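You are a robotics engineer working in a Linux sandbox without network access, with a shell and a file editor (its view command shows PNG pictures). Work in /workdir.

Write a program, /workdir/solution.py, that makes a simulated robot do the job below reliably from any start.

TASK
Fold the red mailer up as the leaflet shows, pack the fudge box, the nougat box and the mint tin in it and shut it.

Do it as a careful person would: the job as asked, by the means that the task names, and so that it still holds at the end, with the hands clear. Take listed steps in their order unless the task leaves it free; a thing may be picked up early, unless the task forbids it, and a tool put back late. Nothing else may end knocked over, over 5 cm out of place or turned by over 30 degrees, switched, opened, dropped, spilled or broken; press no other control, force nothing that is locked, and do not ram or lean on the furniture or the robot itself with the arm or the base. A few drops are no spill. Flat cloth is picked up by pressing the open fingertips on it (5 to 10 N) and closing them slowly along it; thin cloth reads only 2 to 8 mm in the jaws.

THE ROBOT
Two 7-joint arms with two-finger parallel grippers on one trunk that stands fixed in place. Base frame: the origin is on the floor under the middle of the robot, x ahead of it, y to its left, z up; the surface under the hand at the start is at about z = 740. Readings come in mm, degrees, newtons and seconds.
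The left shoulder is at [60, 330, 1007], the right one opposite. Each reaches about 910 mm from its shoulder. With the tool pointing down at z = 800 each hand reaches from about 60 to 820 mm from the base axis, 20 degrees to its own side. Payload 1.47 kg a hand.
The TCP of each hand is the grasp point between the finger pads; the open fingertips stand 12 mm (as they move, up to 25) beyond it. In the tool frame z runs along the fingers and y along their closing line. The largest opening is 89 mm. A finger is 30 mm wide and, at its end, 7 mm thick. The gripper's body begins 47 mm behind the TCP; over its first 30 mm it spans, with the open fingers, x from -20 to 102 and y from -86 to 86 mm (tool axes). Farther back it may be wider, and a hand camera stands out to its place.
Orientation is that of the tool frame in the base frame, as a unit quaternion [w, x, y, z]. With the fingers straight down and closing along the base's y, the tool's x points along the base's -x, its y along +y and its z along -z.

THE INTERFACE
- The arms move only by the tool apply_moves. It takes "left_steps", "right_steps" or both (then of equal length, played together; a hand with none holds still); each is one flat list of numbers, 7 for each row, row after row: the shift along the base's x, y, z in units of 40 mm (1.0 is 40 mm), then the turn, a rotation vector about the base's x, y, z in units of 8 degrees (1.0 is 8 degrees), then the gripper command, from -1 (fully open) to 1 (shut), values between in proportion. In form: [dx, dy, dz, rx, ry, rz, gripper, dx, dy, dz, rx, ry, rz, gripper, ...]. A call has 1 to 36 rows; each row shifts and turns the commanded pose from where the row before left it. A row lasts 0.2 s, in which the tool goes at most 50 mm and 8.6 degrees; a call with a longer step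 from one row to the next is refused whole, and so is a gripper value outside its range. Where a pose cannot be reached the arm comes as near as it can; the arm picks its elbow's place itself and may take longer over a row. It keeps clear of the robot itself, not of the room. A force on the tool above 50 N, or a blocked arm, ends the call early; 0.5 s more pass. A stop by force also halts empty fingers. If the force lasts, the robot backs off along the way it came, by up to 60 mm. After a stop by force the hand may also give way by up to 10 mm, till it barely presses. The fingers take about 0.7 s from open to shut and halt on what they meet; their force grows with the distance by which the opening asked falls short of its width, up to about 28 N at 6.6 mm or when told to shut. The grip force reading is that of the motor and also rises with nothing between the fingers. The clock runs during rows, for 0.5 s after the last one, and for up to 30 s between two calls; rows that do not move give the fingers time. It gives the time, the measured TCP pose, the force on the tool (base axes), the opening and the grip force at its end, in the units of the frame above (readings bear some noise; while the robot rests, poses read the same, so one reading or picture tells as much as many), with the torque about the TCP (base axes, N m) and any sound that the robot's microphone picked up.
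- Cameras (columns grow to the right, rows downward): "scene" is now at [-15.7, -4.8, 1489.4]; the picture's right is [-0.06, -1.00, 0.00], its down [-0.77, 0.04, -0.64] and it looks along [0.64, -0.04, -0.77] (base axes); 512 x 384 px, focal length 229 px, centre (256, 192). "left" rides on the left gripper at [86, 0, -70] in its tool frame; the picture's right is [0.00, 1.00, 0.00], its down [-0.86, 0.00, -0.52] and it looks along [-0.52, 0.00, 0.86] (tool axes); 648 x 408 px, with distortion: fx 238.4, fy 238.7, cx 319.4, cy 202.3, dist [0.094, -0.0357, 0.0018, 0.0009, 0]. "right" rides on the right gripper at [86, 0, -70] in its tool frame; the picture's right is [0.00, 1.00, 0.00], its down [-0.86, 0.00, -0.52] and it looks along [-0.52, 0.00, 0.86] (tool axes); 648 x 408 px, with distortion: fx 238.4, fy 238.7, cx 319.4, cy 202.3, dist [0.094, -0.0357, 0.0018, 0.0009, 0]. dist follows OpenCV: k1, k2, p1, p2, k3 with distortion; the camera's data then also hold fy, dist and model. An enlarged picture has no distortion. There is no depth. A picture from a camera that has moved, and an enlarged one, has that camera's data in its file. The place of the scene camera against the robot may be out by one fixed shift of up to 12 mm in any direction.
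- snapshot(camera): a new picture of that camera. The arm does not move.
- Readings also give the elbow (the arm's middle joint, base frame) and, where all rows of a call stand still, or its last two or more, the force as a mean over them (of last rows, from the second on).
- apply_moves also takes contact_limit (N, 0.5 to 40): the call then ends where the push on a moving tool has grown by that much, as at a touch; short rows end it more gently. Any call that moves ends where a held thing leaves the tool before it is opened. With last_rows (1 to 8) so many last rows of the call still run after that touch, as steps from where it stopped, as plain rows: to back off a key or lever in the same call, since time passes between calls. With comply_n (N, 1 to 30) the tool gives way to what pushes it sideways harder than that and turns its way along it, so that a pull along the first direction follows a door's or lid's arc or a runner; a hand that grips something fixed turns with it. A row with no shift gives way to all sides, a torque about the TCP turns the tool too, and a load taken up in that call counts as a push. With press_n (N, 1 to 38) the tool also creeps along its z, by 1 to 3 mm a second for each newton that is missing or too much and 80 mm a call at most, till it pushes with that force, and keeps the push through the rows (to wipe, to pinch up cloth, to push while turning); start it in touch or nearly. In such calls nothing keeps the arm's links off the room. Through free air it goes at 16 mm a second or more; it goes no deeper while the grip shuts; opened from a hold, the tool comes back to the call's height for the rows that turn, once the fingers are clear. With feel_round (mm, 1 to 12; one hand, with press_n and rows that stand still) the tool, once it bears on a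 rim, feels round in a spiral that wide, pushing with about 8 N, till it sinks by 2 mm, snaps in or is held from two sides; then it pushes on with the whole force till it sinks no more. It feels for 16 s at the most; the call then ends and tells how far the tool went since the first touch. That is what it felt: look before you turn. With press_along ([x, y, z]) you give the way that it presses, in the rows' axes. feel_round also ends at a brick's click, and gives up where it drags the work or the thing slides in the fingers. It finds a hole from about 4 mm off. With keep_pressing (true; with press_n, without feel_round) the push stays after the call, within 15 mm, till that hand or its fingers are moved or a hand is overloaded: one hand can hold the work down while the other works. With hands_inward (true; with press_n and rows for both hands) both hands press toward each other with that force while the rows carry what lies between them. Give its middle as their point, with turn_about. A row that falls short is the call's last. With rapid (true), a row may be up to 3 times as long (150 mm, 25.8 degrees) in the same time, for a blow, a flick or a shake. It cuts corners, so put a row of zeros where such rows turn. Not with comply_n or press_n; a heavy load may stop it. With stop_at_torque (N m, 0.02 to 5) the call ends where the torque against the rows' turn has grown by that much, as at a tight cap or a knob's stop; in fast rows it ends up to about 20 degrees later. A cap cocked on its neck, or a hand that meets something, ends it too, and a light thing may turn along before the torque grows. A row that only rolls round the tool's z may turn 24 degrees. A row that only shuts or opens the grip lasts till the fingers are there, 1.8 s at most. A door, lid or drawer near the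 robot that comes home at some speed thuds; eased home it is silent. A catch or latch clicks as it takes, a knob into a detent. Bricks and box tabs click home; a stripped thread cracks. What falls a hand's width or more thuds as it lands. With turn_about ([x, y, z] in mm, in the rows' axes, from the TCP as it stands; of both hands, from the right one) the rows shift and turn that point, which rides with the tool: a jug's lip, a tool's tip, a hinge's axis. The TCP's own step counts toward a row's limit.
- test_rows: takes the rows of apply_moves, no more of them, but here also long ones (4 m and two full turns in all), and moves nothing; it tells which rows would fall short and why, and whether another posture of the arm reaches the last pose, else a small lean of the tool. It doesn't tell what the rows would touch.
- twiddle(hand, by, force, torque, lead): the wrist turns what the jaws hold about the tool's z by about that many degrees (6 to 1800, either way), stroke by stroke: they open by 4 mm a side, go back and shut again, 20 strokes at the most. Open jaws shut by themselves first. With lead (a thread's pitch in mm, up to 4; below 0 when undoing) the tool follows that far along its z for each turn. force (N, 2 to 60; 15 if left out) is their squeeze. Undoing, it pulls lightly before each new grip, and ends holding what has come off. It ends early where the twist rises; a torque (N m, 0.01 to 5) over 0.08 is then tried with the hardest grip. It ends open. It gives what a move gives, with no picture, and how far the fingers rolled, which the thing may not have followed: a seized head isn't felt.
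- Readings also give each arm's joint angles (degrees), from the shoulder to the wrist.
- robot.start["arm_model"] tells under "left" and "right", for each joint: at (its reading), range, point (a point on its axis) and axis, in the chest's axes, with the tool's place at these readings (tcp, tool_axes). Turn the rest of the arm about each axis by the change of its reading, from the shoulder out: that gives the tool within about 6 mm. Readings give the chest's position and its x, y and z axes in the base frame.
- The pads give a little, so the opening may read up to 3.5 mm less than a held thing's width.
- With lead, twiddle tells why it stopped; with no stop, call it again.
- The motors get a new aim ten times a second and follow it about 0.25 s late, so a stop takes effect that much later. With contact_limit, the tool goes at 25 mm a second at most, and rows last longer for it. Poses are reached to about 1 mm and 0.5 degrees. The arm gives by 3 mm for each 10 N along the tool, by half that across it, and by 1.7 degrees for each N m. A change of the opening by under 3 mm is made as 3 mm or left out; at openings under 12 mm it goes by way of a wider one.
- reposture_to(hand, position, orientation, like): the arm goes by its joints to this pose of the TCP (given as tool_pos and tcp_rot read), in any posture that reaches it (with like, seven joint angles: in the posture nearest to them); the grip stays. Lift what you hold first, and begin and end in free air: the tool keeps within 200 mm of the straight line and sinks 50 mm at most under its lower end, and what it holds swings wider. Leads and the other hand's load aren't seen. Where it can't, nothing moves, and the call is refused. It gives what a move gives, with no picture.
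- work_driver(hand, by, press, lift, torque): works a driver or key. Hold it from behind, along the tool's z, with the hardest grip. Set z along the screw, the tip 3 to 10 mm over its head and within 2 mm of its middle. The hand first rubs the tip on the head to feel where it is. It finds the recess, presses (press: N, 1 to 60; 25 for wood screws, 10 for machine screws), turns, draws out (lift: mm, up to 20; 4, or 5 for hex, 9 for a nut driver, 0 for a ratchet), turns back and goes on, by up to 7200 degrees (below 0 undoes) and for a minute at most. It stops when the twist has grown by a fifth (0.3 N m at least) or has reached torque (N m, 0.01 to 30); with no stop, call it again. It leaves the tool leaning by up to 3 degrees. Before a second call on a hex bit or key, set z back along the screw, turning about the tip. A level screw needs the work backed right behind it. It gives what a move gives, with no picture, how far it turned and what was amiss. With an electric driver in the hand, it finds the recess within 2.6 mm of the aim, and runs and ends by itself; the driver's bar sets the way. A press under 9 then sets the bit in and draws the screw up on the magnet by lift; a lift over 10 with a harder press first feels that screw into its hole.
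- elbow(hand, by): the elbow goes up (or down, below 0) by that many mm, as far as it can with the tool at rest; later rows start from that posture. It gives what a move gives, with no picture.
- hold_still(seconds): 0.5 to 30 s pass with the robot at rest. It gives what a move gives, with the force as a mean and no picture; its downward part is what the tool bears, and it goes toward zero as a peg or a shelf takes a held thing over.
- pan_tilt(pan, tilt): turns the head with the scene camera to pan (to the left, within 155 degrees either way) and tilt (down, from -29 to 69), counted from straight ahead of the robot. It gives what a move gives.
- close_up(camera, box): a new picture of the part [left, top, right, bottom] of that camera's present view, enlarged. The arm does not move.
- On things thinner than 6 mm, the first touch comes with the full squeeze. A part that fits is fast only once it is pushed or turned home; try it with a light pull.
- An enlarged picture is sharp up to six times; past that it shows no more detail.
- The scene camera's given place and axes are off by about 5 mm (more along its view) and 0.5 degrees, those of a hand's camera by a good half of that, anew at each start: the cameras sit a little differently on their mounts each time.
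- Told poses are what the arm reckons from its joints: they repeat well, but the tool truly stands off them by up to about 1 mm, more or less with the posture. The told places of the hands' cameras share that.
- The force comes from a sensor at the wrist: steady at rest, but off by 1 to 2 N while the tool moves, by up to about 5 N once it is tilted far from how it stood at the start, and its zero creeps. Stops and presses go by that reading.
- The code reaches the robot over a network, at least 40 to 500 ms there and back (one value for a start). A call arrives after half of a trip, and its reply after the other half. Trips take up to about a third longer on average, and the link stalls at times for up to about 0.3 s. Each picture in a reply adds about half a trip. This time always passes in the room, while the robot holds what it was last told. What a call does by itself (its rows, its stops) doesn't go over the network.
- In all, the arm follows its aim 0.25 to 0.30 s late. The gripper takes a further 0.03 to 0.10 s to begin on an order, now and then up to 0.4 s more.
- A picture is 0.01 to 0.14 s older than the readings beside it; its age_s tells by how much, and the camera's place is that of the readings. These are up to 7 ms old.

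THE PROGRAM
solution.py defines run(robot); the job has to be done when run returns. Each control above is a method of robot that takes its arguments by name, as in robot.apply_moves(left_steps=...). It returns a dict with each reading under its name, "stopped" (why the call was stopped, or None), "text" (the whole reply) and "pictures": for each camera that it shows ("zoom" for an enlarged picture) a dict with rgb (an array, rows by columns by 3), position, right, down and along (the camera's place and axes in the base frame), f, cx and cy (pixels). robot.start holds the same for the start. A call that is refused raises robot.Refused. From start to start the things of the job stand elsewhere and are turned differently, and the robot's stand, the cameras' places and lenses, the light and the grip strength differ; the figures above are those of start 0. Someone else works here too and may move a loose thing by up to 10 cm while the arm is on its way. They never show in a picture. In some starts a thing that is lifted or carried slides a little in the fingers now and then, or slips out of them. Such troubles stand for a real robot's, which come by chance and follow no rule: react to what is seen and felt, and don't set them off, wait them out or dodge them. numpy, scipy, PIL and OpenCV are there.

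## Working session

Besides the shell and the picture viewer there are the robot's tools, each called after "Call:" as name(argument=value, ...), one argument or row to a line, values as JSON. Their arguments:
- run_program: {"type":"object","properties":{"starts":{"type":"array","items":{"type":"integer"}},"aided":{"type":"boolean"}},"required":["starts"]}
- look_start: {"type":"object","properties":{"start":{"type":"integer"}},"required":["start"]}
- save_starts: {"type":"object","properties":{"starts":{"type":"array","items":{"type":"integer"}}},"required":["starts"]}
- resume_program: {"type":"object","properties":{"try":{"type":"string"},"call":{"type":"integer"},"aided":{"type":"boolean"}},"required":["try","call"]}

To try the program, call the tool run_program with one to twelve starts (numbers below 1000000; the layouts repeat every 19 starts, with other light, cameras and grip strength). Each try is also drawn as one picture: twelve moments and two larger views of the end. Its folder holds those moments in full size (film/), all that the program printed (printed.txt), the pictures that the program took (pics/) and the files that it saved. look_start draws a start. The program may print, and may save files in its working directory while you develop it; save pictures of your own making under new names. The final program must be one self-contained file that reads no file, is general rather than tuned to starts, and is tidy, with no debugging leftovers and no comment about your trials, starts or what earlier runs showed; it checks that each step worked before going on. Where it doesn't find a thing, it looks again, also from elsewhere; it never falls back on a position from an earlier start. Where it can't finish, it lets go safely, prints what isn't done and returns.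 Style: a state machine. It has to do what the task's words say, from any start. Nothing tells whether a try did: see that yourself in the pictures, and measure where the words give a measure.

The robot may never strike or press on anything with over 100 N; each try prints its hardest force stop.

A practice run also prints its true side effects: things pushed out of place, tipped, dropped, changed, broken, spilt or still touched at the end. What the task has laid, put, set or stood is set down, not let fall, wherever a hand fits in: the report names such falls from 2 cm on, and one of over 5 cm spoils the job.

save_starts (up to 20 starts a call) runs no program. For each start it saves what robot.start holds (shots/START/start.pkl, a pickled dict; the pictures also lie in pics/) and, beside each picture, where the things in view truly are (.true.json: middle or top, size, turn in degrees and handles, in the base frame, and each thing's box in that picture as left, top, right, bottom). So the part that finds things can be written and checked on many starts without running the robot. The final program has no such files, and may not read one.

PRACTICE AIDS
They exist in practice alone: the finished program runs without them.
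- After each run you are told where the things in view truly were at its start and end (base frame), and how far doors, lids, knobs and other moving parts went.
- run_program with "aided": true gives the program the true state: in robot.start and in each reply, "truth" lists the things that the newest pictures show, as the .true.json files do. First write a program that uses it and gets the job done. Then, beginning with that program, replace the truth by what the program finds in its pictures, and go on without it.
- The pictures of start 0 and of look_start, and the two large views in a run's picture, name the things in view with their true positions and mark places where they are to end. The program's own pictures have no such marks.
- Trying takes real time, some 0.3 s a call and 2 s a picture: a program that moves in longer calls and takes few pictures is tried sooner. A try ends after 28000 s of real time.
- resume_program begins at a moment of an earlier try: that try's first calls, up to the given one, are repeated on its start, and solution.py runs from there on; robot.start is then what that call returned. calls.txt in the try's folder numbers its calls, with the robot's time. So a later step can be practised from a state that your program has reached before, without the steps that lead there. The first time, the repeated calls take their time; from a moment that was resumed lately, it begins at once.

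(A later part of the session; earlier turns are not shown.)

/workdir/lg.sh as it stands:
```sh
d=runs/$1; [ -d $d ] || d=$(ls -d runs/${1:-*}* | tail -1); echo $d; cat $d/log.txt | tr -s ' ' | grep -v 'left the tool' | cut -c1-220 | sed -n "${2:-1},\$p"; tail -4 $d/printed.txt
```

Call:
run_program(
  starts=[6,12,1,16,13,9,8,7],
  aided=true,
)

```text
start 6: the program ran to its end; ended at 780 s after 454 calls; force stops 0; side effects: none; picture: runs/049_start6/film.png
truly, at the start (base frame, mm): red mailer middle [401.0, 128.0, 741.0], turned -112.0 degrees; fudge box middle [401.0, -189.0, 750.0], turned -92.0 degrees; red mailer inside top [405.0, 127.0, 743.0], turned -112.0 degrees; nougat box middle [439.0, 406.0, 749.0], turned -97.0 degrees; mint tin middle [473.0, -203.0, 749.0], turned -75.0 degrees; red mailer left outer wall middle [445.0, 237.0, 741.0], turned to -0.0 degrees (shut 90.0, open 0.0); red mailer left front ear middle [372.0, 253.0, 741.0], turned to -0.0 degrees (shut 90.0, open 0.0); red mailer right inner wall middle [334.0, -40.0, 741.0], turned to -0.0 degrees (shut 90.0, open 0.0); red mailer left wall top middle [457.0, 267.0, 741.0], turned to -0.0 degrees (shut 90.0, open 0.0); red mailer right wall top middle [345.0, -11.0, 741.0], turned to -0.0 degrees (shut 90.0, open 0.0); red mailer right back ear middle [431.0, 3.0, 741.0], turned to 0.0 degrees (shut 90.0, open 0.0); red mailer left back ear middle [509.0, 198.0, 741.0], turned to 0.0 degrees (shut 90.0, open 0.0); red mailer front wall middle [332.0, 156.0, 741.0], turned to 0.0 degrees (shut 90.0, open 0.0); red mailer right outer wall middle [357.0, 19.0, 741.0], turned to -0.0 degrees (shut 90.0, open 0.0); red mailer left inner wall middle [469.0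, 296.0, 741.0], turned to -0.0 degrees (shut 90.0, open 0.0); red mailer back wall middle [472.0, 100.0, 741.0], turned to -0.0 degrees (shut 90.0, open 0.0)
truly, at the end (base frame, mm): red mailer left wall top middle [471.0, 189.0, 799.0], turned to 94.2 degrees (shut 90.0, open 0.0); red mailer right wall top middle [462.0, 19.0, 799.0], turned to 94.0 degrees (shut 90.0, open 0.0); red mailer left outer wall middle [471.0, 193.0, 771.0], turned to 89.5 degrees (shut 90.0, open 0.0); red mailer right outer wall middle [462.0, 16.0, 771.0], turned to 89.5 degrees (shut 90.0, open 0.0); red mailer left lid wing middle [472.0, 180.0, 777.0], turned to 93.9 degrees (shut 90.0, open 0.0); red mailer left inner wall middle [471.0, 186.0, 771.0], turned to 85.1 degrees (shut 90.0, open 0.0); red mailer right inner wall middle [463.0, 23.0, 771.0], turned to 85.3 degrees (shut 90.0, open 0.0); red mailer right lid wing middle [465.0, 29.0, 777.0], turned to 96.1 degrees (shut 90.0, open 0.0); red mailer lid middle [467.0, 104.0, 797.0], turned to 91.5 degrees (shut 90.0, open 0.0); red mailer front wall middle [420.0, 107.0, 770.0], turned to 89.2 degrees (shut 90.0, open 0.0); red mailer tuck flap middle [423.0, 106.0, 770.0], turned to 88.1 degrees (shut 90.0, open 0.0); red mailer back wall middle [513.0, 102.0, 771.0], turned to 91.2 degrees (shut 90.0, open 0.0); mailer leaflet middle [784.0, 164.0, 873.0], turned -90.0 degrees
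truly, parts that move: red mailer left outer wall turns from 90 (shut) to 0 (open) degrees: -0 at the start, -0 to 90.4 on the way, 89.5 at the end; red mailer left front ear turns from 90 (shut) to 0 (open) degrees: -0 at the start, -0.9 to 146.6 on the way, 89.4 at the end; red mailer right inner wall turns from 90 (shut) to 0 (open) degrees: -0 at the start, -0 to 108.5 on the way, 85.3 at the end; red mailer left wall top turns from 90 (shut) to 0 (open) degrees: -0 at the start, -0 to 99.4 on the way, 94.2 at the end; red mailer right wall top turns from 90 (shut) to 0 (open) degrees: -0 at the start, -0.4 to 99.2 on the way, 94 at the end; red mailer right back ear turns from 90 (shut) to 0 (open) degrees: 0 at the start, -43.6 to 155.6 on the way, 89.4 at the end; red mailer left back ear turns from 90 (shut) to 0 (open) degrees: 0 at the start, -43.5 to 148.2 on the way, 89.4 at the end; red mailer front wall turns from 90 (shut) to 0 (open) degrees: 0 at the start, 0 to 134.7 on the way, 89.2 at the end
The mailer is folded, packed and shut.

start 12: the program ran to its end; ended at 862 s after 422 calls; force stops 0; side effects: none; picture: runs/049_start12/film.png
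truly, at the start (base frame, mm): red mailer middle [567.0, -141.0, 741.0], turned -75.0 degrees; fudge box middle [555.0, -413.0, 750.0], turned -98.0 degrees; red mailer inside top [570.0, -140.0, 743.0], turned -75.0 degrees; nougat box middle [607.0, 144.0, 749.0], turned -82.0 degrees; mint tin middle [623.0, -404.0, 749.0], turned -103.0 degrees; red mailer left inner wall middle [519.0, 34.0, 741.0], turned to -0.0 degrees (shut 90.0, open 0.0); red mailer left wall top middle [528.0, 4.0, 741.0], turned to -0.0 degrees (shut 90.0, open 0.0); red mailer left outer wall middle [536.0, -28.0, 741.0], turned to -0.0 degrees (shut 90.0, open 0.0); red mailer left front ear middle [468.0, -59.0, 741.0], turned to -0.0 degrees (shut 90.0, open 0.0); red mailer left back ear middle [611.0, -21.0, 741.0], turned to 0.0 degrees (shut 90.0, open 0.0); red mailer front wall middle [494.0, -161.0, 741.0], turned to 0.0 degrees (shut 90.0, open 0.0); red mailer left lid wing middle [685.0, -8.0, 741.0], turned to 0.0 degrees (shut 90.0, open 0.0); red mailer right front ear middle [523.0, -262.0, 741.0], turned to -0.0 degrees (shut 90.0, open 0.0); red mailer back wall middle [640.0, -121.0, 741.0], turned to -0.0 degrees (shut 90.0, open 0.0); red mailer right inner wall middle [614.0, -316.0, 741.0], turned to -0.0 degrees (shut 90.0, open 0.0); red mailer right wall top middle [606.0, -286.0, 741.0], turned to -0.0 degrees (shut 90.0, open 0.0)
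truly, at the end (base frame, mm): red mailer left wall top middle [474.0, -46.0, 799.0], turned to 93.1 degrees (shut 90.0, open 0.0); red mailer right wall top middle [475.0, -216.0, 799.0], turned to 93.7 degrees (shut 90.0, open 0.0); red mailer left outer wall middle [474.0, -43.0, 771.0], turned to 89.5 degrees (shut 90.0, open 0.0); red mailer right outer wall middle [475.0, -220.0, 771.0], turned to 89.5 degrees (shut 90.0, open 0.0); red mailer left inner wall middle [474.0, -50.0, 771.0], turned to 86.2 degrees (shut 90.0, open 0.0); red mailer right inner wall middle [475.0, -213.0, 771.0], turned to 85.6 degrees (shut 90.0, open 0.0); red mailer right lid wing middle [477.0, -206.0, 777.0], turned to 95.5 degrees (shut 90.0, open 0.0); red mailer left lid wing middle [476.0, -57.0, 777.0], turned to 97.8 degrees (shut 90.0, open 0.0); red mailer lid middle [475.0, -131.0, 797.0], turned to 91.5 degrees (shut 90.0, open 0.0); red mailer front wall middle [428.0, -131.0, 770.0], turned to 89.2 degrees (shut 90.0, open 0.0); red mailer tuck flap middle [431.0, -131.0, 770.0], turned to 88.1 degrees (shut 90.0, open 0.0); red mailer back wall middle [520.0, -131.0, 771.0], turned to 91.2 degrees (shut 90.0, open 0.0)
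truly, parts that move: red mailer left inner wall turns from 90 (shut) to 0 (open) degrees: -0 at the start, -0 to 109.6 on the way, 86.2 at the end; red mailer left wall top turns from 90 (shut) to 0 (open) degrees: -0 at the start, -0.2 to 99.5 on the way, 93.1 at the end; red mailer left outer wall turns from 90 (shut) to 0 (open) degrees: -0 at the start, -0 to 90.4 on the way, 89.5 at the end; red mailer left front ear turns from 90 (shut) to 0 (open) degrees: -0 at the start, -0.9 to 150.7 on the way, 89.4 at the end; red mailer left back ear turns from 90 (shut) to 0 (open) degrees: 0 at the start, -23 to 143.4 on the way, 89.4 at the end; red mailer front wall turns from 90 (shut) to 0 (open) degrees: 0 at the start, 0 to 134.7 on the way, 89.2 at the end; red mailer left lid wing turns from 90 (shut) to 0 (open) degrees: 0 at the start, -0.2 to 166.9 on the way, 97.8 at the end; red mailer right front ear turns from 90 (shut) to 0 (open) degrees: -0 at the start, -0.9 to 149 on the way, 89.4 at the end
The mailer is folded, packed and shut.

start 1: the program ran to its end; ended at 726 s after 435 calls; force stops 0; side effects: none; picture: runs/049_start1/film.png
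truly, at the start (base frame, mm): red mailer middle [399.0, 102.0, 741.0], turned -100.0 degrees; fudge box middle [413.0, -302.0, 750.0], turned -68.0 degrees; red mailer inside top [402.0, 102.0, 743.0], turned -100.0 degrees; nougat box middle [461.0, 348.0, 749.0], turned 115.0 degrees; mint tin middle [484.0, -297.0, 749.0], turned -87.0 degrees; red mailer left outer wall middle [419.0, 218.0, 741.0], turned to -0.0 degrees (shut 90.0, open 0.0); red mailer left back ear middle [490.0, 193.0, 741.0], turned to 0.0 degrees (shut 90.0, open 0.0); red mailer left wall top middle [425.0, 250.0, 741.0], turned to -0.0 degrees (shut 90.0, open 0.0); red mailer back wall middle [473.0, 89.0, 741.0], turned to -0.0 degrees (shut 90.0, open 0.0); red mailer left front ear middle [344.0, 219.0, 741.0], turned to -0.0 degrees (shut 90.0, open 0.0); red mailer left inner wall middle [430.0, 281.0, 741.0], turned to -0.0 degrees (shut 90.0, open 0.0); red mailer front wall middle [324.0, 115.0, 741.0], turned to 0.0 degrees (shut 90.0, open 0.0); red mailer left lid wing middle [562.0, 172.0, 741.0], turned to 0.0 degrees (shut 90.0, open 0.0); red mailer lid middle [546.0, 76.0, 741.0], turned to -0.0 degrees (shut 90.0, open 0.0); red mailer right inner wall middle [367.0, -76.0, 741.0], turned to -0.0 degrees (shut 90.0, open 0.0); red mailer right lid wing middle [528.0, -20.0, 741.0], turned to 0.0 degrees (shut 90.0, open 0.0)
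truly, at the end (base frame, mm): red mailer left wall top middle [443.0, 82.0, 799.0], turned to 94.2 degrees (shut 90.0, open 0.0); red mailer right wall top middle [434.0, -88.0, 799.0], turned to 94.1 degrees (shut 90.0, open 0.0); red mailer left outer wall middle [443.0, 86.0, 771.0], turned to 89.5 degrees (shut 90.0, open 0.0); red mailer left inner wall middle [443.0, 79.0, 771.0], turned to 85.1 degrees (shut 90.0, open 0.0); red mailer left lid wing middle [444.0, 72.0, 777.0], turned to 94.9 degrees (shut 90.0, open 0.0); red mailer right outer wall middle [434.0, -91.0, 771.0], turned to 89.5 degrees (shut 90.0, open 0.0); red mailer right inner wall middle [434.0, -84.0, 771.0], turned to 85.2 degrees (shut 90.0, open 0.0); red mailer right lid wing middle [436.0, -77.0, 777.0], turned to 96.8 degrees (shut 90.0, open 0.0); red mailer lid middle [439.0, -3.0, 797.0], turned to 91.5 degrees (shut 90.0, open 0.0); red mailer front wall middle [392.0, 0.0, 770.0], turned to 89.2 degrees (shut 90.0, open 0.0); red mailer tuck flap middle [395.0, 0.0, 770.0], turned to 88.1 degrees (shut 90.0, open 0.0); red mailer back wall middle [484.0, -5.0, 771.0], turned to 91.2 degrees (shut 90.0, open 0.0); mailer leaflet middle [800.0, 98.0, 873.0], turned -95.0 degrees
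truly, parts that move: red mailer left outer wall turns from 90 (shut) to 0 (open) degrees: -0 at the start, -0 to 90.5 on the way, 89.5 at the end; red mailer left back ear turns from 90 (shut) to 0 (open) degrees: 0 at the start, -37.8 to 148.9 on the way, 89.4 at the end; red mailer left wall top turns from 90 (shut) to 0 (open) degrees: -0 at the start, -0 to 98.9 on the way, 94.2 at the end; red mailer back wall turns from 90 (shut) to 0 (open) degrees: -0 at the start, -1 to 150.7 on the way, 91.2 at the end; red mailer left front ear turns from 90 (shut) to 0 (open) degrees: -0 at the start, -0 to 151.4 on the way, 89.4 at the end; red mailer left inner wall turns from 90 (shut) to 0 (open) degrees: -0 at the start, -0 to 108.1 on the way, 85.1 at the end; red mailer front wall turns from 90 (shut) to 0 (open) degrees: 0 at the start, 0 to 133.4 on the way, 89.2 at the end; red mailer left lid wing turns from 90 (shut) to 0 (open) degrees: 0 at the start, -1 to 163.7 on the way, 94.9 at the end
The mailer is folded, packed and shut.

start 16: the program ran to its end; ended at 819 s after 457 calls; force stops 0; side effects: none; picture: runs/049_start16/film.png
truly, at the start (base frame, mm): red mailer middle [419.0, -51.0, 741.0], turned -95.0 degrees; fudge box middle [474.0, -360.0, 750.0], turned -75.0 degrees; red mailer inside top [423.0, -51.0, 743.0], turned -95.0 degrees; nougat box middle [514.0, 213.0, 749.0], turned 67.0 degrees; mint tin middle [562.0, -366.0, 749.0], turned -97.0 degrees; red mailer left back ear middle [502.0, 47.0, 741.0], turned to 0.0 degrees (shut 90.0, open 0.0); red mailer left outer wall middle [430.0, 66.0, 741.0], turned to -0.0 degrees (shut 90.0, open 0.0); red mailer left wall top middle [433.0, 99.0, 741.0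], turned to -0.0 degrees (shut 90.0, open 0.0); red mailer back wall middle [495.0, -57.0, 741.0], turned to -0.0 degrees (shut 90.0, open 0.0); red mailer left inner wall middle [435.0, 130.0, 741.0], turned to -0.0 degrees (shut 90.0, open 0.0); red mailer left front ear middle [355.0, 60.0, 741.0], turned to -0.0 degrees (shut 90.0, open 0.0); red mailer left lid wing middle [577.0, 34.0, 741.0], turned to 0.0 degrees (shut 90.0, open 0.0); red mailer front wall middle [344.0, -44.0, 741.0], turned to -0.0 degrees (shut 90.0, open 0.0); red mailer lid middle [568.0, -64.0, 741.0], turned to -0.0 degrees (shut 90.0, open 0.0); red mailer right back ear middle [484.0, -162.0, 741.0], turned to 0.0 degrees (shut 90.0, open 0.0); red mailer tuck flap middle [638.0, -70.0, 741.0], turned to -0.0 degrees (shut 90.0, open 0.0)
truly, at the end (base frame, mm): red mailer left wall top middle [462.0, 12.0, 799.0], turned to 94.1 degrees (shut 90.0, open 0.0); red mailer right wall top middle [470.0, -158.0, 799.0], turned to 94.2 degrees (shut 90.0, open 0.0); red mailer left outer wall middle [462.0, 15.0, 771.0], turned to 89.5 degrees (shut 90.0, open 0.0); red mailer right outer wall middle [470.0, -161.0, 771.0], turned to 89.5 degrees (shut 90.0, open 0.0); red mailer left inner wall middle [463.0, 8.0, 771.0], turned to 85.2 degrees (shut 90.0, open 0.0); red mailer left lid wing middle [465.0, 0.0, 777.0], turned to 99.8 degrees (shut 90.0, open 0.0); red mailer right lid wing middle [471.0, -148.0, 777.0], turned to 93.9 degrees (shut 90.0, open 0.0); red mailer right inner wall middle [470.0, -154.0, 771.0], turned to 85.1 degrees (shut 90.0, open 0.0); red mailer lid middle [467.0, -73.0, 797.0], turned to 91.5 degrees (shut 90.0, open 0.0); red mailer front wall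 middle [419.0, -75.0, 770.0], turned to 89.2 degrees (shut 90.0, open 0.0); red mailer tuck flap middle [422.0, -75.0, 770.0], turned to 88.1 degrees (shut 90.0, open 0.0); red mailer back wall middle [512.0, -71.0, 771.0], turned to 91.2 degrees (shut 90.0, open 0.0); mailer leaflet middle [846.0, 1.0, 873.0], turned -101.0 degrees
truly, parts that move: red mailer left back ear turns from 90 (shut) to 0 (open) degrees: 0 at the start, -32.1 to 147.8 on the way, 89.4 at the end; red mailer left outer wall turns from 90 (shut) to 0 (open) degrees: -0 at the start, -0 to 90.4 on the way, 89.5 at the end; red mailer left wall top turns from 90 (shut) to 0 (open) degrees: -0 at the start, -0.3 to 99.3 on the way, 94.1 at the end; red mailer back wall turns from 90 (shut) to 0 (open) degrees: -0 at the start, -0.8 to 149.3 on the way, 91.2 at the end; red mailer left inner wall turns from 90 (shut) to 0 (open) degrees: -0 at the start, -0 to 100.4 on the way, 85.2 at the end; red mailer left front ear turns from 90 (shut) to 0 (open) degrees: -0 at the start, -4.4 to 146.1 on the way, 89.4 at the end; red mailer left lid wing turns from 90 (shut) to 0 (open) degrees: 0 at the start, -0.1 to 171.2 on the way, 99.8 at the end; red mailer front wall turns from 90 (shut) to 0 (open) degrees: -0 at the start, -0 to 136.8 on the way, 89.2 at the end
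pack: the mint tin is not in the jaws
The mailer is folded, packed and shut.

start 13: the program ran to its end; ended at 781 s after 465 calls; force stops 0; side effects: none; picture: runs/049_start13/film.png
truly, at the start (base frame, mm): red mailer middle [495.0, 27.0, 741.0], turned -122.0 degrees; fudge box middle [528.0, -239.0, 750.0], turned -83.0 degrees; red mailer inside top [498.0, 24.0, 743.0], turned -122.0 degrees; nougat box middle [566.0, 282.0, 749.0], turned -47.0 degrees; mint tin middle [598.0, -278.0, 749.0], turned -96.0 degrees; red mailer right inner wall middle [398.0, -127.0, 741.0], turned to -0.0 degrees (shut 90.0, open 0.0); red mailer right back ear middle [501.0, -102.0, 741.0], turned to 0.0 degrees (shut 90.0, open 0.0); red mailer right wall top middle [415.0, -100.0, 741.0], turned to -0.0 degrees (shut 90.0, open 0.0); red mailer right lid wing middle [569.0, -136.0, 741.0], turned to 0.0 degrees (shut 90.0, open 0.0); red mailer right outer wall middle [432.0, -73.0, 741.0], turned to -0.0 degrees (shut 90.0, open 0.0); red mailer left front ear middle [489.0, 155.0, 741.0], turned to -0.0 degrees (shut 90.0, open 0.0); red mailer right front ear middle [376.0, -23.0, 741.0], turned to -0.0 degrees (shut 90.0, open 0.0); red mailer front wall middle [431.0, 67.0, 741.0], turned to 0.0 degrees (shut 90.0, open 0.0); red mailer back wall middle [559.0, -14.0, 741.0], turned to -0.0 degrees (shut 90.0, open 0.0); red mailer lid middle [621.0, -53.0, 741.0], turned to -0.0 degrees (shut 90.0, open 0.0); red mailer left outer wall middle [558.0, 126.0, 741.0], turned to -0.0 degrees (shut 90.0, open 0.0)
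truly, at the end (base frame, mm): red mailer left wall top middle [442.0, 101.0, 799.0], turned to 93.8 degrees (shut 90.0, open 0.0); red mailer right wall top middle [433.0, -69.0, 799.0], turned to 93.5 degrees (shut 90.0, open 0.0); red mailer left outer wall middle [442.0, 105.0, 771.0], turned to 89.5 degrees (shut 90.0, open 0.0); red mailer right outer wall middle [433.0, -72.0, 771.0], turned to 89.5 degrees (shut 90.0, open 0.0); red mailer left lid wing middle [443.0, 92.0, 777.0], turned to 94.2 degrees (shut 90.0, open 0.0); red mailer left inner wall middle [442.0, 98.0, 771.0], turned to 85.5 degrees (shut 90.0, open 0.0); red mailer right inner wall middle [434.0, -65.0, 771.0], turned to 85.8 degrees (shut 90.0, open 0.0); red mailer right lid wing middle [436.0, -57.0, 777.0], turned to 100.0 degrees (shut 90.0, open 0.0); red mailer lid middle [438.0, 16.0, 797.0], turned to 91.5 degrees (shut 90.0, open 0.0); red mailer front wall middle [391.0, 19.0, 770.0], turned to 89.2 degrees (shut 90.0, open 0.0); red mailer tuck flap middle [394.0, 18.0, 770.0], turned to 88.1 degrees (shut 90.0, open 0.0); red mailer back wall middle [483.0, 14.0, 771.0], turned to 91.2 degrees (shut 90.0, open 0.0)
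truly, parts that move: red mailer right inner wall turns from 90 (shut) to 0 (open) degrees: -0 at the start, -0 to 109.1 on the way, 85.8 at the end; red mailer right back ear turns from 90 (shut) to 0 (open) degrees: 0 at the start, -27.8 to 151.5 on the way, 89.4 at the end; red mailer right wall top turns from 90 (shut) to 0 (open) degrees: -0 at the start, -0.3 to 98.9 on the way, 93.5 at the end; red mailer right lid wing turns from 90 (shut) to 0 (open) degrees: 0 at the start, -4.7 to 172 on the way, 100 at the end; red mailer right outer wall turns from 90 (shut) to 0 (open) degrees: -0 at the start, -0 to 90.5 on the way, 89.5 at the end; red mailer left front ear turns from 90 (shut) to 0 (open) degrees: -0 at the start, -2.5 to 148.8 on the way, 89.4 at the end; red mailer right front ear turns from 90 (shut) to 0 (open) degrees: -0 at the start, -2.5 to 151 on the way, 89.4 at the end; red mailer front wall turns from 90 (shut) to 0 (open) degrees: 0 at the start, 0 to 135.7 on the way, 89.2 at the end
pack: the mint tin is not in the jaws
pack: the mint tin is not in the jaws
The mailer is folded, packed and shut.

start 9: the program ran to its end; ended at 900 s after 447 calls; force stops 0; side effects: none; picture: runs/049_start9/film.png
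truly, at the start (base frame, mm): red mailer middle [544.0, 131.0, 741.0], turned -73.0 degrees; fudge box middle [481.0, -186.0, 750.0], turned -91.0 degrees; red mailer inside top [548.0, 132.0, 743.0], turned -73.0 degrees; nougat box middle [580.0, 400.0, 749.0], turned -35.0 degrees; mint tin middle [604.0, -176.0, 749.0], turned -75.0 degrees; red mailer left front ear middle [442.0, 209.0, 741.0], turned to -0.0 degrees (shut 90.0, open 0.0); red mailer left wall top middle [499.0, 274.0, 741.0], turned to -0.0 degrees (shut 90.0, open 0.0); red mailer left outer wall middle [509.0, 243.0, 741.0], turned to -0.0 degrees (shut 90.0, open 0.0); red mailer left inner wall middle [490.0, 304.0, 741.0], turned to -0.0 degrees (shut 90.0, open 0.0); red mailer right front ear middle [505.0, 9.0, 741.0], turned to -0.0 degrees (shut 90.0, open 0.0); red mailer front wall middle [472.0, 109.0, 741.0], turned to 0.0 degrees (shut 90.0, open 0.0); red mailer right inner wall middle [599.0, -42.0, 741.0], turned to -0.0 degrees (shut 90.0, open 0.0); red mailer right wall top middle [589.0, -12.0, 741.0], turned to -0.0 degrees (shut 90.0, open 0.0); red mailer left back ear middle [583.0, 254.0, 741.0], turned to 0.0 degrees (shut 90.0, open 0.0); red mailer right outer wall middle [579.0, 19.0, 741.0], turned to -0.0 degrees (shut 90.0, open 0.0); red mailer back wall middle [616.0, 154.0, 741.0], turned to -0.0 degrees (shut 90.0, open 0.0)
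truly, at the end (base frame, mm): red mailer right wall top middle [464.0, 26.0, 799.0], turned to 94.1 degrees (shut 90.0, open 0.0); red mailer left wall top middle [476.0, 196.0, 799.0], turned to 94.1 degrees (shut 90.0, open 0.0); red mailer right outer wall middle [464.0, 23.0, 771.0], turned to 89.5 degrees (shut 90.0, open 0.0); red mailer left outer wall middle [476.0, 199.0, 771.0], turned to 89.5 degrees (shut 90.0, open 0.0); red mailer right inner wall middle [464.0, 30.0, 771.0], turned to 85.2 degrees (shut 90.0, open 0.0); red mailer right lid wing middle [466.0, 38.0, 777.0], turned to 100.4 degrees (shut 90.0, open 0.0); red mailer left inner wall middle [475.0, 192.0, 771.0], turned to 85.2 degrees (shut 90.0, open 0.0); red mailer left lid wing middle [476.0, 185.0, 777.0], turned to 96.8 degrees (shut 90.0, open 0.0); red mailer lid middle [470.0, 111.0, 797.0], turned to 91.5 degrees (shut 90.0, open 0.0); red mailer front wall middle [423.0, 114.0, 770.0], turned to 89.2 degrees (shut 90.0, open 0.0); red mailer tuck flap middle [426.0, 114.0, 770.0], turned to 88.1 degrees (shut 90.0, open 0.0); red mailer back wall middle [515.0, 108.0, 771.0], turned to 91.2 degrees (shut 90.0, open 0.0)
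truly, parts that move: red mailer left front ear turns from 90 (shut) to 0 (open) degrees: -0 at the start, -4.1 to 149.7 on the way, 89.4 at the end; red mailer left wall top turns from 90 (shut) to 0 (open) degrees: -0 at the start, -0 to 99.4 on the way, 94.1 at the end; red mailer left outer wall turns from 90 (shut) to 0 (open) degrees: -0 at the start, -0 to 90.4 on the way, 89.5 at the end; red mailer left inner wall turns from 90 (shut) to 0 (open) degrees: -0 at the start, -0 to 108.9 on the way, 85.2 at the end; red mailer right front ear turns from 90 (shut) to 0 (open) degrees: -0 at the start, -4.1 to 148 on the way, 89.4 at the end; red mailer front wall turns from 90 (shut) to 0 (open) degrees: 0 at the start, 0 to 136.6 on the way, 89.2 at the end; red mailer right inner wall turns from 90 (shut) to 0 (open) degrees: -0 at the start, -0 to 108.4 on the way, 85.2 at the end; red mailer right wall top turns from 90 (shut) to 0 (open) degrees: -0 at the start, -0.2 to 99.5 on the way, 94.1 at the end
The mailer is folded, packed and shut.

start 8: the program ran to its end; ended at 828 s after 465 calls; force stops 0; side effects: none; picture: runs/049_start8/film.png
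truly, at the start (base frame, mm): red mailer middle [439.0, 17.0, 741.0], turned -86.0 degrees; fudge box middle [455.0, -304.0, 750.0], turned -104.0 degrees; red mailer inside top [443.0, 17.0, 743.0], turned -86.0 degrees; nougat box middle [525.0, 245.0, 749.0], turned -11.0 degrees; mint tin middle [522.0, -293.0, 749.0], turned -88.0 degrees; red mailer left outer wall middle [430.0, 134.0, 741.0], turned to -0.0 degrees (shut 90.0, open 0.0); red mailer left wall top middle [428.0, 167.0, 741.0], turned to -0.0 degrees (shut 90.0, open 0.0); red mailer left inner wall middle [426.0, 198.0, 741.0], turned to -0.0 degrees (shut 90.0, open 0.0); red mailer left back ear middle [505.0, 127.0, 741.0], turned to 0.0 degrees (shut 90.0, open 0.0); red mailer left front ear middle [358.0, 116.0, 741.0], turned to -0.0 degrees (shut 90.0, open 0.0); red mailer left lid wing middle [581.0, 126.0, 741.0], turned to 0.0 degrees (shut 90.0, open 0.0); red mailer back wall middle [515.0, 23.0, 741.0], turned to -0.0 degrees (shut 90.0, open 0.0); red mailer front wall middle [364.0, 11.0, 741.0], turned to 0.0 degrees (shut 90.0, open 0.0); red mailer right inner wall middle [453.0, -164.0, 741.0], turned to -0.0 degrees (shut 90.0, open 0.0); red mailer right wall top middle [451.0, -132.0, 741.0], turned to -0.0 degrees (shut 90.0, open 0.0); red mailer lid middle [588.0, 28.0, 741.0], turned to -0.0 degrees (shut 90.0, open 0.0)
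truly, at the end (base frame, mm): red mailer right wall top middle [448.0, -120.0, 799.0], turned to 94.0 degrees (shut 90.0, open 0.0); red mailer left wall top middle [388.0, 40.0, 799.0], turned to 94.1 degrees (shut 90.0, open 0.0); red mailer right outer wall middle [449.0, -123.0, 771.0], turned to 89.5 degrees (shut 90.0, open 0.0); red mailer left outer wall middle [387.0, 43.0, 771.0], turned to 89.5 degrees (shut 90.0, open 0.0); red mailer right lid wing middle [446.0, -110.0, 777.0], turned to 94.9 degrees (shut 90.0, open 0.0); red mailer right inner wall middle [446.0, -116.0, 771.0], turned to 85.3 degrees (shut 90.0, open 0.0); red mailer left lid wing middle [393.0, 31.0, 777.0], turned to 96.1 degrees (shut 90.0, open 0.0); red mailer left inner wall middle [389.0, 37.0, 771.0], turned to 85.1 degrees (shut 90.0, open 0.0); red mailer lid middle [418.0, -40.0, 797.0], turned to 91.5 degrees (shut 90.0, open 0.0); red mailer front wall middle [374.0, -56.0, 770.0], turned to 89.2 degrees (shut 90.0, open 0.0); red mailer tuck flap middle [377.0, -55.0, 770.0], turned to 88.1 degrees (shut 90.0, open 0.0); red mailer back wall middle [461.0, -24.0, 771.0], turned to 91.2 degrees (shut 90.0, open 0.0)
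truly, parts that move: red mailer left outer wall turns from 90 (shut) to 0 (open) degrees: -0 at the start, -0 to 90.5 on the way, 89.5 at the end; red mailer left wall top turns from 90 (shut) to 0 (open) degrees: -0 at the start, -0.4 to 98.5 on the way, 94.1 at the end; red mailer left inner wall turns from 90 (shut) to 0 (open) degrees: -0 at the start, -0 to 108.7 on the way, 85.1 at the end; red mailer left back ear turns from 90 (shut) to 0 (open) degrees: 0 at the start, -37.6 to 147.7 on the way, 89.4 at the end; red mailer left front ear turns from 90 (shut) to 0 (open) degrees: -0 at the start, -4 to 150.4 on the way, 89.4 at the end; red mailer left lid wing turns from 90 (shut) to 0 (open) degrees: 0 at the start, -0.5 to 165 on the way, 96.1 at the end; red mailer back wall turns from 90 (shut) to 0 (open) degrees: -0 at the start, -0.9 to 150.7 on the way, 91.2 at the end; red mailer front wall turns from 90 (shut) to 0 (open) degrees: 0 at the start, 0 to 136.6 on the way, 89.2 at the end
fold wings: the left wing stands at 11 degrees
The mailer is folded, packed and shut.

start 7: the program ran to its end; ended at 728 s after 447 calls; force stops 0; side effects: none; picture: runs/049_start7/film.png
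truly, at the start (base frame, mm): red mailer middle [529.0, 65.0, 741.0], turned -79.0 degrees; fudge box middle [484.0, -205.0, 750.0], turned -111.0 degrees; red mailer inside top [533.0, 66.0, 743.0], turned -79.0 degrees; nougat box middle [534.0, 370.0, 749.0], turned 127.0 degrees; mint tin middle [576.0, -227.0, 749.0], turned -102.0 degrees; red mailer left inner wall middle [495.0, 244.0, 741.0], turned to -0.0 degrees (shut 90.0, open 0.0); red mailer left back ear middle [582.0, 182.0, 741.0], turned to 0.0 degrees (shut 90.0, open 0.0); red mailer left wall top middle [501.0, 213.0, 741.0], turned to -0.0 degrees (shut 90.0, open 0.0); red mailer left lid wing middle [657.0, 189.0, 741.0], turned to 0.0 degrees (shut 90.0, open 0.0); red mailer left outer wall middle [507.0, 181.0, 741.0], turned to -0.0 degrees (shut 90.0, open 0.0); red mailer left front ear middle [436.0, 155.0, 741.0], turned to -0.0 degrees (shut 90.0, open 0.0); red mailer back wall middle [603.0, 80.0, 741.0], turned to -0.0 degrees (shut 90.0, open 0.0); red mailer lid middle [675.0, 93.0, 741.0], turned to -0.0 degrees (shut 90.0, open 0.0); red mailer right front ear middle [476.0, -52.0, 741.0], turned to -0.0 degrees (shut 90.0, open 0.0); red mailer tuck flap middle [744.0, 106.0, 741.0], turned to -0.0 degrees (shut 90.0, open 0.0); red mailer front wall middle [455.0, 51.0, 741.0], turned to 0.0 degrees (shut 90.0, open 0.0)
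truly, at the end (base frame, mm): red mailer left wall top middle [462.0, 163.0, 799.0], turned to 94.2 degrees (shut 90.0, open 0.0); red mailer right wall top middle [454.0, -8.0, 799.0], turned to 92.4 degrees (shut 90.0, open 0.0); red mailer left outer wall middle [463.0, 166.0, 771.0], turned to 89.5 degrees (shut 90.0, open 0.0); red mailer right outer wall middle [454.0, -11.0, 771.0], turned to 89.5 degrees (shut 90.0, open 0.0); red mailer left lid wing middle [464.0, 153.0, 777.0], turned to 94.6 degrees (shut 90.0, open 0.0); red mailer left inner wall middle [462.0, 159.0, 771.0], turned to 85.0 degrees (shut 90.0, open 0.0); red mailer right inner wall middle [454.0, -4.0, 771.0], turned to 86.9 degrees (shut 90.0, open 0.0); red mailer right lid wing middle [456.0, 3.0, 777.0], turned to 97.0 degrees (shut 90.0, open 0.0); red mailer lid middle [459.0, 78.0, 797.0], turned to 91.5 degrees (shut 90.0, open 0.0); red mailer front wall middle [411.0, 80.0, 770.0], turned to 89.2 degrees (shut 90.0, open 0.0); red mailer tuck flap middle [414.0, 80.0, 770.0], turned to 88.1 degrees (shut 90.0, open 0.0); red mailer back wall middle [504.0, 75.0, 771.0], turned to 91.2 degrees (shut 90.0, open 0.0)
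truly, parts that move: red mailer left inner wall turns from 90 (shut) to 0 (open) degrees: -0 at the start, -0 to 102.9 on the way, 85 at the end; red mailer left back ear turns from 90 (shut) to 0 (open) degrees: 0 at the start, -25.3 to 148.5 on the way, 89.4 at the end; red mailer left wall top turns from 90 (shut) to 0 (open) degrees: -0 at the start, -0 to 99.4 on the way, 94.2 at the end; red mailer left lid wing turns from 90 (shut) to 0 (open) degrees: 0 at the start, -0.5 to 162.5 on the way, 94.6 at the end; red mailer left outer wall turns from 90 (shut) to 0 (open) degrees: -0 at the start, -0 to 90.4 on the way, 89.5 at the end; red mailer left front ear turns from 90 (shut) to 0 (open) degrees: -0 at the start, -0.6 to 151.1 on the way, 89.4 at the end; red mailer back wall turns from 90 (shut) to 0 (open) degrees: -0 at the start, -1 to 147 on the way, 91.2 at the end; red mailer lid turns from 90 (shut) to 0 (open) degrees: -0 at the start, -1.8 to 91.5 on the way, 91.5 at the end
The mailer is folded, packed and shut.
```

```bash
cd /workdir && cp -r src src_049 && for s in 16 13; do grep -n 'pack t' runs/049_start$s/log.txt | head -1; bash lg.sh 049_start$s $(grep -v 'left the tool' runs/049_start$s/log.txt | grep -n 'pack t' | head -1 | cut -d: -f1) | grep -v ' held ' | cut -c1-170; done
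```

```text
99:== #287 pack t=525
runs/049_start16
== #287 pack t=525
#288 drift right [ 1.1 -0.5 0.7] [-0.2 -0.5 -0.1]
#290 look (469,-74,-0.0) sh=0.85 err(1.1,-0.2,-0.0) bw=89 lid=1 | lfe~84/89 lwt~90/94 liw~90/85 rfe~83/89 rwt~90/94 riw~90/85 0.4s
#290 item fudge box False [474.0, -360.0, 750.0]
#292 item fudge box True (475,-360,-75) err(1.4,0.5,0.4) z=750.0 tilt=0
#296 grip right 37 39.4 6.7 [-0.1 -0.2 0.1] fw=90 llw=0 low=90 lwt=94 lid=0 rbe=89 rfe=89 riw=85 rlw=0 rwt=94 tf=1
#297 carry right touch False grip 6.9 39.4 tip [ 3.8 278.7 37.3]
#302 carry right touch False grip 7.2 39.4 tip [-6.5 41.1 83.6]
#304 carry right touch False grip 6.9 39.4 tip [-5.2 41.2 15.2]
#306 grip right 46 46.0 0.0 [-0.4 0.2 0.1] bw=89 fw=90 liw=85 lwt=94 lid=0 rbe=89 rfe=89 riw=85 rlw=0 row=90 rwt=94
#309 drift right [-1.1 0.3 1.7] [-0.1 0.3 0.1]
#311 look (469,-74,-0.1) sh=0.83 err(0.9,-0.1,-0.1) bw=89 lid=2 | lfe~84/89 lwt~90/94 liw~90/85 rfe~83/89 rwt~90/94 riw~90/85 0.4s
#311 item fudge box True (471,-117,-1) err(1.0,-1.1,-0.5) z=753.0 tilt=0
#311 room fudge box True [-35. 39.3 -63.3 -22.8]
== #311 pack t=564
#314 look (469,-74,-0.0) sh=0.89 err(1.0,-0.3,-0.0) bw=89 lid=1 | lfe~84/89 lwt~90/94 liw~90/85 rfe~83/89 rwt~90/94 riw~90/85 0.5s
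#314 item mint tin False [562.0, -366.0, 749.0]
#316 item mint tin True (563,-364,-96) err(1.0,2.2,1.0) z=749.0 tilt=0
#320 grip right 37 40.2 18.8 [-0.2 -0.4 0. ] liw=85 llw=0 low=90 lwt=94 lid=0 rbe=89 rfe=89 riw=85 rlw=0 rwt=94 tf=1
#322 carry right touch None grip 0.0 36.7 tip [ 95.1 283. 37.5]
#322 FAIL Trouble('the mint tin is not in the jaws')
#325 grip right 53.0 52.6 0.2 [ 0.1 -0.2 -0.3] liw=85 llw=0 low=90 lwt=94 lid=0 rbe=89 rfe=89 riw=85 rlw=0 rwt=94 tf=1
== #327 pack t=587
#331 look (469,-74,-0.0) sh=0.81 err(1.5,-0.2,-0.0) bw=89 lid=1/0 | lfe~84/89 lwt~90/94 liw~90/85 rfe~83/89 rwt~90/94 riw~90/85 0.5s
#331 item mint tin False [562.0, -366.0, 749.0]
#333 item mint tin True (564,-363,-94) err(1.9,2.5,1.8) z=749.0 tilt=0
#337 grip right 37 40.2 18.5 [-0.2 -0.3 0.1] llw=0 low=90 lwt=94 lid=0 rbe=89 rfe=89 riw=85 rlw=0 row=90 rwt=94 tf=1
#338 carry right touch False grip 18.8 40.2 tip [ 94.1 281.8 35.8]
#343 carry right touch False grip 18.4 40.2 tip [ -6.5 -42.3 81.8]
#345 carry right touch False grip 18.8 40.2 tip [ -5.3 -42.2 13.3]
#347 grip right 46 46.0 0.1 [-0.1 -0.4 -0.2] bw=89 fw=90 liw=85 llw=0 low=90 lwt=94 lid=0 rfe=89 riw=85 row=90 rwt=94
#350 drift left [-1.3 -0.5 -0.7] [-0.2 -0.3 -0. ]
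#350 drift right [-1.2 0.9 -1.3] [ 0.2 0.3 -0. ]
#352 look (469,-74,0.1) sh=0.88 err(1.2,-0.0,0.1) bw=89 lid=1/0 | lfe~84/89 lwt~90/94 liw~90/85 rfe~83/89 rwt~90/94 riw~90/85 0.4s
#352 item mint tin True (476,-33,-0) err(1.9,-1.4,-0.1) z=752.0 tilt=0
#352 room mint tin True [-23.4 36.8 20.5 60.7]
== #352 pack t=630
#355 look (469,-74,0.0) sh=0.80 err(1.0,-0.5,0.0) bw=89 lid=2 | lfe~84/89 lwt~90/94 liw~90/85 rfe~83/89 rwt~90/94 riw~90/85 0.5s
#355 item nougat box False [514.0, 213.0, 749.0]
#357 item nougat box True (515,213,67) err(1.2,0.1,-0.2) z=749.0 tilt=0
#361 grip left 33 35.1 8.3 [ 0.2 -0.7 -0.4] lbe=89 lfe=89 liw=85 llw=0 lwt=94 lid=0 riw=85 rlw=0 row=90 rwt=94 tf=1
#362 carry left touch False grip 8.1 35.1 tip [ 43.6 281.1 40.5]
#367 carry left touch False grip 7.8 35.1 tip [-4.6 -2.1 80.5]
#369 carry left touch False grip 7.9 35.1 tip [-3.5 -2.1 24.4]
#371 grip left 42 41.7 0.0 [-0.2 -0.9 0.2] bw=90 fw=90 lbe=89 lfe=89 liw=85 low=90 lwt=94 lid=0 riw=85 row=90 rwt=94
#376 look (469,-74,0.0) sh=0.82 err(1.1,-0.3,0.0) bw=89 lid=1 | lfe~84/89 lwt~90/94 liw~90/85 rfe~83/89 rwt~90/94 riw~90/85 0.4s
#376 item nougat box True (473,-77,0) err(0.9,-0.5,-1.0) z=752.0 tilt=0
#376 room nougat box True [-34.2 41.9 -21.2 14.8]
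== #376 fold_flap t=669
#377 drift left [ 0.1 0.1 -1.6] [-0.1 -0.2 -0.2]
#379 look (469,-74,-0.0) sh=0.82 err(1.0,-0.1,-0.0) bw=89 lid=1 | lfe~84/89 lwt~90/94 liw~90/85 rfe~83/89 rwt~90/94 riw~90/85 0.5s
#383 grip left 0 2.7 21.8 [ 0.5 -2.4 3.2] bw=90 fw=90 lbe=89 lfe=89 liw=85 llw=0 low=90 lwt=94 lid=0 rlw=0 tf=1
#393 grip right 50.0 49.9 0.1 [-0.9 -0.2 0.1] liw=85 llw=-0 low=90 lwt=94 lid=0 rbe=89 riw=85 rlw=70 row=90 rwt=94 tf=59
#399 grip left 20 19.9 0.0 [ 0.6 -2.4 2.5] bw=90 lfe=89 liw=85 llw=-0 low=90 lwt=94 lid=0 rbe=89 rlw=94 rwt=94 tf=59
#403 look (471,-75,0.1) sh=0.91 err(1.5,0.1,0.1) bw=90 lid=-0 flap=58 rw=93/94 | lfe~84/89 lwt~90/94 liw~90/85 rfe~83/89 rwt~90/94 riw~90/85 0.8s
== #403 fold_wings t=722
#406 look (471,-75,-0.0) sh=0.95 err(1.4,0.0,-0.0) bw=90 lid=0 lw=-4/-0 | lfe~84/89 lwt~90/94 liw~90/85 rfe~83/89 rwt~90/94 riw~90/85 0.5s
#409 press right [-1. 2.9 17.6] z -0.1
#415 grip left 50.0 49.9 0.0 [ 0.7 -2.9 2.9] bw=89 lbe=89 liw=85 llw=76 low=90 lwt=94 lid=-1 riw=85 rlw=94 row=90 rwt=94
#421 drift left [-1.2 -0.2 0.4] [ 0.2 -0.1 0.3]
#421 drift right [-0.6 1.6 -0.4] [-0.2 -0.2 0.1]
#423 look (467,-73,2.5) sh=0.92 err(1.2,-0.4,-0.5) bw=90 lid=-2 lw=97/100 | lfe~84/89 lwt~90/94 liw~90/85 rfe~83/89 rwt~90/94 riw~90/85 0.6s
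== #423 shut_lid t=759
#426 look (467,-73,2.4) sh=0.82 err(1.2,-0.1,-0.6) bw=90 lid=-2 flap=59 | lfe~84/89 lwt~90/94 liw~90/85 rfe~83/89 rwt~90/94 riw~90/85 0.5s
#429 press left [ 0.7 0.1 14.6] z -0.0
#454 drift left [ 0.8 -1.2 0.3] [-0.1 0.1 -0.2]
#454 drift right [ 1.7 0.3 -0.2] [-0.2 0.2 -0.2]
#457 look (467,-74,2.2) sh=0.82 err(1.1,-0.6,-0.8) lid=98/92 | lfe~84/89 lwt~90/94 liw~90/85 rwt~90/94 riw~90/85 0.3s
END #457 t=818 bw=91 fw=89 liw=85 llw=100 low=90 lwt=94 lid=92 riw=85 rlw=94 row=90 rwt=94 tf=88
pack: the mint tin is not in the jaws
The mailer is folded, packed and shut.
93:== #273 pack t=472
runs/049_start13
== #273 pack t=472
#276 look (440,20,-0.0) sh=0.85 err(0.4,0.1,-0.0) bw=88 lid=1 | lfe~84/89 liw~90/86 rfe~84/89 riw~90/86 0.4s
#276 item fudge box False [528.0, -239.0, 750.0]
#278 item fudge box True (527,-239,-83) err(-0.7,0.3,-0.1) z=750.0 tilt=0
#282 grip right 37 39.3 6.6 [ 0.8 -0.7 0.7] llw=0 low=90 lwt=94 lid=-0 rbe=89 rfe=89 riw=86 rlw=-1 row=90 rwt=94 tf=1
#283 carry right touch False grip 6.8 39.3 tip [ 86.7 252.1 37. ]
#288 carry right touch False grip 7.2 39.3 tip [-6. 41. 82.7]
#290 carry right touch False grip 6.8 39.3 tip [-3.8 41. 14.2]
#292 grip right 46 46.1 0.1 [ 1.4 -0.5 0.5] bw=89 fw=90 liw=86 lwt=94 lid=-0 rbe=89 rfe=89 riw=86 rlw=-1 row=90 rwt=94
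#297 look (441,20,-0.1) sh=0.87 err(0.5,0.3,-0.1) bw=88 lid=1 | lfe~84/89 liw~90/86 rfe~84/89 riw~90/86 0.4s
#297 item fudge box True (444,-21,-1) err(0.0,-1.1,0.0) z=753.0 tilt=0
#297 room fudge box True [-33.7 40.9 -62. -20.8]
== #297 pack t=509
#300 look (440,20,-0.1) sh=0.84 err(0.4,0.3,-0.1) bw=88 lid=1 | lfe~84/89 liw~90/86 rfe~84/89 riw~90/86 0.4s
#300 item mint tin False None
#302 item mint tin True (598,-275,-96) err(-0.3,2.7,-0.2) z=749.0 tilt=0
#306 grip right 37 40.0 18.4 [ 0.6 -0.5 0.4] fw=90 llw=0 low=90 lwt=94 lid=-0 rbe=89 riw=86 rlw=-1 row=90 rwt=94 tf=1
#308 carry right touch None grip 0.1 35.5 tip [157.7 288.4 37.1]
#308 FAIL Trouble('the mint tin is not in the jaws')
#311 grip right 53.0 52.4 0.1 [ 0.8 -0.5 0.3] llw=0 low=90 lwt=94 lid=-0 rbe=89 rfe=89 riw=86 rlw=-1 row=90 rwt=94 tf=1
== #313 pack t=530
#317 look (441,20,-0.1) sh=0.87 err(0.5,0.3,-0.1) bw=89 lid=1/-0 | lfe~84/89 liw~90/86 rfe~84/89 riw~90/86 0.4s
#317 item mint tin False [597.0, -269.0, 749.0]
#319 item mint tin True (597,-266,-96) err(0.3,2.8,-0.9) z=749.0 tilt=0
#321 item mint tin True (598,-266,85) err(1.0,3.1,-0.3) z=749.0 tilt=0
#325 grip right 37 40.0 17.3 [ 1.1 -0.5 0.5] fw=90 llw=0 low=90 lwt=94 lid=-0 rbe=89 riw=86 rlw=-1 row=90 rwt=94 tf=1
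#326 carry right touch False grip 17.3 40.0 tip [158.7 278.7 37.7]
#328 carry right touch None grip 0.0 36.4 tip [-29.7 301.4 42.4]
#328 FAIL Trouble('the mint tin is not in the jaws')
#331 grip right 53.0 52.4 0.0 [-0.1 -0.7 -0.4] liw=86 llw=0 low=90 lwt=94 rbe=89 rfe=89 riw=86 rlw=-1 row=90 rwt=94 tf=1
== #333 pack t=560
#336 look (440,20,-0.1) sh=0.85 err(0.2,0.4,-0.1) bw=88 lid=1 | lfe~84/89 liw~90/86 rfe~84/89 riw~90/86 0.4s
#336 item mint tin False [525.0, -264.0, 749.0]
#338 item mint tin True (526,-262,-54) err(1.4,2.1,-0.4) z=749.0 tilt=0
#340 item mint tin True (523,-261,-55) err(-1.7,3.4,-0.6) z=749.0 tilt=0
#344 grip right 37 40.0 18.8 [ 1.1 -0.6 0.5] liw=86 llw=0 low=90 lwt=94 lid=-0 rbe=89 rfe=89 riw=86 rlw=-1 rwt=94 tf=1
#345 carry right touch False grip 18.6 40.0 tip [ 80.1 275.8 36. ]
#350 carry right touch False grip 18.4 40.0 tip [ -5.5 -42.2 82. ]
#352 carry right touch False grip 18.4 40.0 tip [ -3.5 -42. 14.6]
#354 grip right 46 46.1 0.0 [-0.1 -0.3 -0.2] bw=89 fw=90 liw=86 llw=0 low=90 lwt=94 lid=-0 rbe=89 rfe=89 riw=86 rwt=94
#359 look (440,20,-0.1) sh=0.79 err(0.2,0.4,-0.1) bw=88 lid=1/-0 | lfe~84/89 liw~90/86 rfe~84/89 riw~90/86 0.4s
#359 item mint tin True (447,62,-0) err(0.9,-1.2,-0.1) z=752.0 tilt=0
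#359 room mint tin True [-23.4 36.6 21.4 61.4]
== #359 pack t=601
#362 look (440,20,-0.1) sh=0.80 err(0.1,0.4,-0.1) bw=88 lid=1 | lfe~84/89 liw~90/86 rfe~84/89 riw~90/86 0.3s
#362 item nougat box False [566.0, 282.0, 749.0]
#364 item nougat box True (566,283,-47) err(-0.1,0.6,0.2) z=749.0 tilt=0
#368 grip left 33 35.5 5.4 [-0.1 0.3 0. ] lbe=89 lfe=89 liw=86 llw=0 low=90 lwt=94 lid=-0 rlw=-1 row=90 rwt=94 tf=1
#369 carry left touch False grip 5.6 35.5 tip [129.4 256.9 40.2]
#374 carry left touch False grip 5.9 35.5 tip [-6.6 -1.2 80.4]
#376 carry left touch False grip 5.7 35.5 tip [-5.4 -1.3 24.9]
#378 grip left 42 42.0 0.1 [-0.4 0.4 0.6] bw=89 fw=90 lbe=89 lfe=89 liw=86 low=90 lwt=94 lid=-0 riw=86 row=90 rwt=94
#381 drift left [-0.2 -0.8 -0.9] [ 0.1 -0.3 0.2]
#383 look (440,20,-0.1) sh=0.77 err(0.3,0.3,-0.1) bw=88 lid=1 | lfe~84/89 liw~90/86 rfe~84/89 riw~90/86 0.3s
#383 item nougat box True (442,19,-1) err(-0.3,-0.6,0.4) z=752.0 tilt=0
#383 room nougat box True [-36.8 39.6 -19.3 17.5]
== #383 fold_flap t=638
#386 look (440,20,-0.1) sh=0.81 err(0.4,0.2,-0.1) bw=88 lid=1 | lfe~84/89 liw~90/86 rfe~84/89 riw~90/86 0.5s
#390 grip right 0 2.7 24.7 [-2.9 -1.4 -0.5] bw=89 fw=90 llw=0 lid=0 rbe=89 rfe=89 riw=86 rlw=-0 row=90 rwt=94 tf=1
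#400 grip left 50.0 50.0 0.1 [ 1.2 1.2 -1. ] bw=90 liw=86 llw=69 low=90 lwt=94 lid=-0 riw=86 rlw=-0 row=90 rwt=94 tf=58
#406 grip right 20 20.1 0.0 [-3. -1.2 -0.5] bw=90 liw=86 llw=94 low=90 lwt=94 lid=-0 riw=86 rlw=-0 row=90 rwt=94 tf=58
#408 drift left [-0.4 -1. -1.4] [0.1 0.1 0.3]
#408 drift right [-0.7 1.1 -1.4] [ 0.1 -0.2 0.2]
#410 look (442,19,0.1) sh=0.90 err(-0.1,-0.1,0.1) bw=90 lid=0 flap=58 lw=91/94 | lfe~84/89 liw~90/86 rfe~84/89 riw~90/86 0.7s
== #410 fold_wings t=687
#413 look (442,19,-0.2) sh=0.93 err(-0.2,0.2,-0.2) bw=90 lid=0 rw=-2/-0 | lfe~84/89 liw~90/86 rfe~84/89 riw~90/86 0.6s
#416 press left [ 1.3 3.7 14.5] z -0.1
#422 grip right 50.0 50.0 0.1 [-3.2 -1.2 -0.2] fw=90 liw=86 llw=94 low=90 lwt=94 lid=-1 rbe=89 riw=86 rlw=76 row=90 rwt=94
#430 look (436,17,-3.1) sh=0.93 err(0.4,0.2,-0.1) bw=89 lid=-1 rw=98/100 | lfe~84/89 liw~90/86 rfe~84/89 riw~90/86 0.5s
== #430 shut_lid t=724
#433 look (437,17,-3.1) sh=0.91 err(0.5,0.0,-0.1) bw=89 lid=-1 flap=58 | lfe~84/89 liw~90/86 rfe~84/89 riw~90/86 0.7s
#436 press right [-1.9 3.8 15. ] z -0.0
#462 drift left [ 1. 0.8 -0.3] [ 0. 0.1 -0.2]
#463 drift right [-0.9 0.9 7.3] [0.5 0.3 0.2]
#465 look (437,17,-2.8) sh=0.91 err(-0.5,0.7,0.2) lid=98/92 | lfe~84/89 liw~90/86 riw~90/86 0.3s
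END #465 t=781 bw=91 fw=89 liw=86 llw=94 low=90 lwt=94 lid=92 riw=86 rlw=100 row=90 rwt=94 tf=88
pack: the mint tin is not in the jaws
pack: the mint tin is not in the jaws
The mailer is folded, packed and shut.
```

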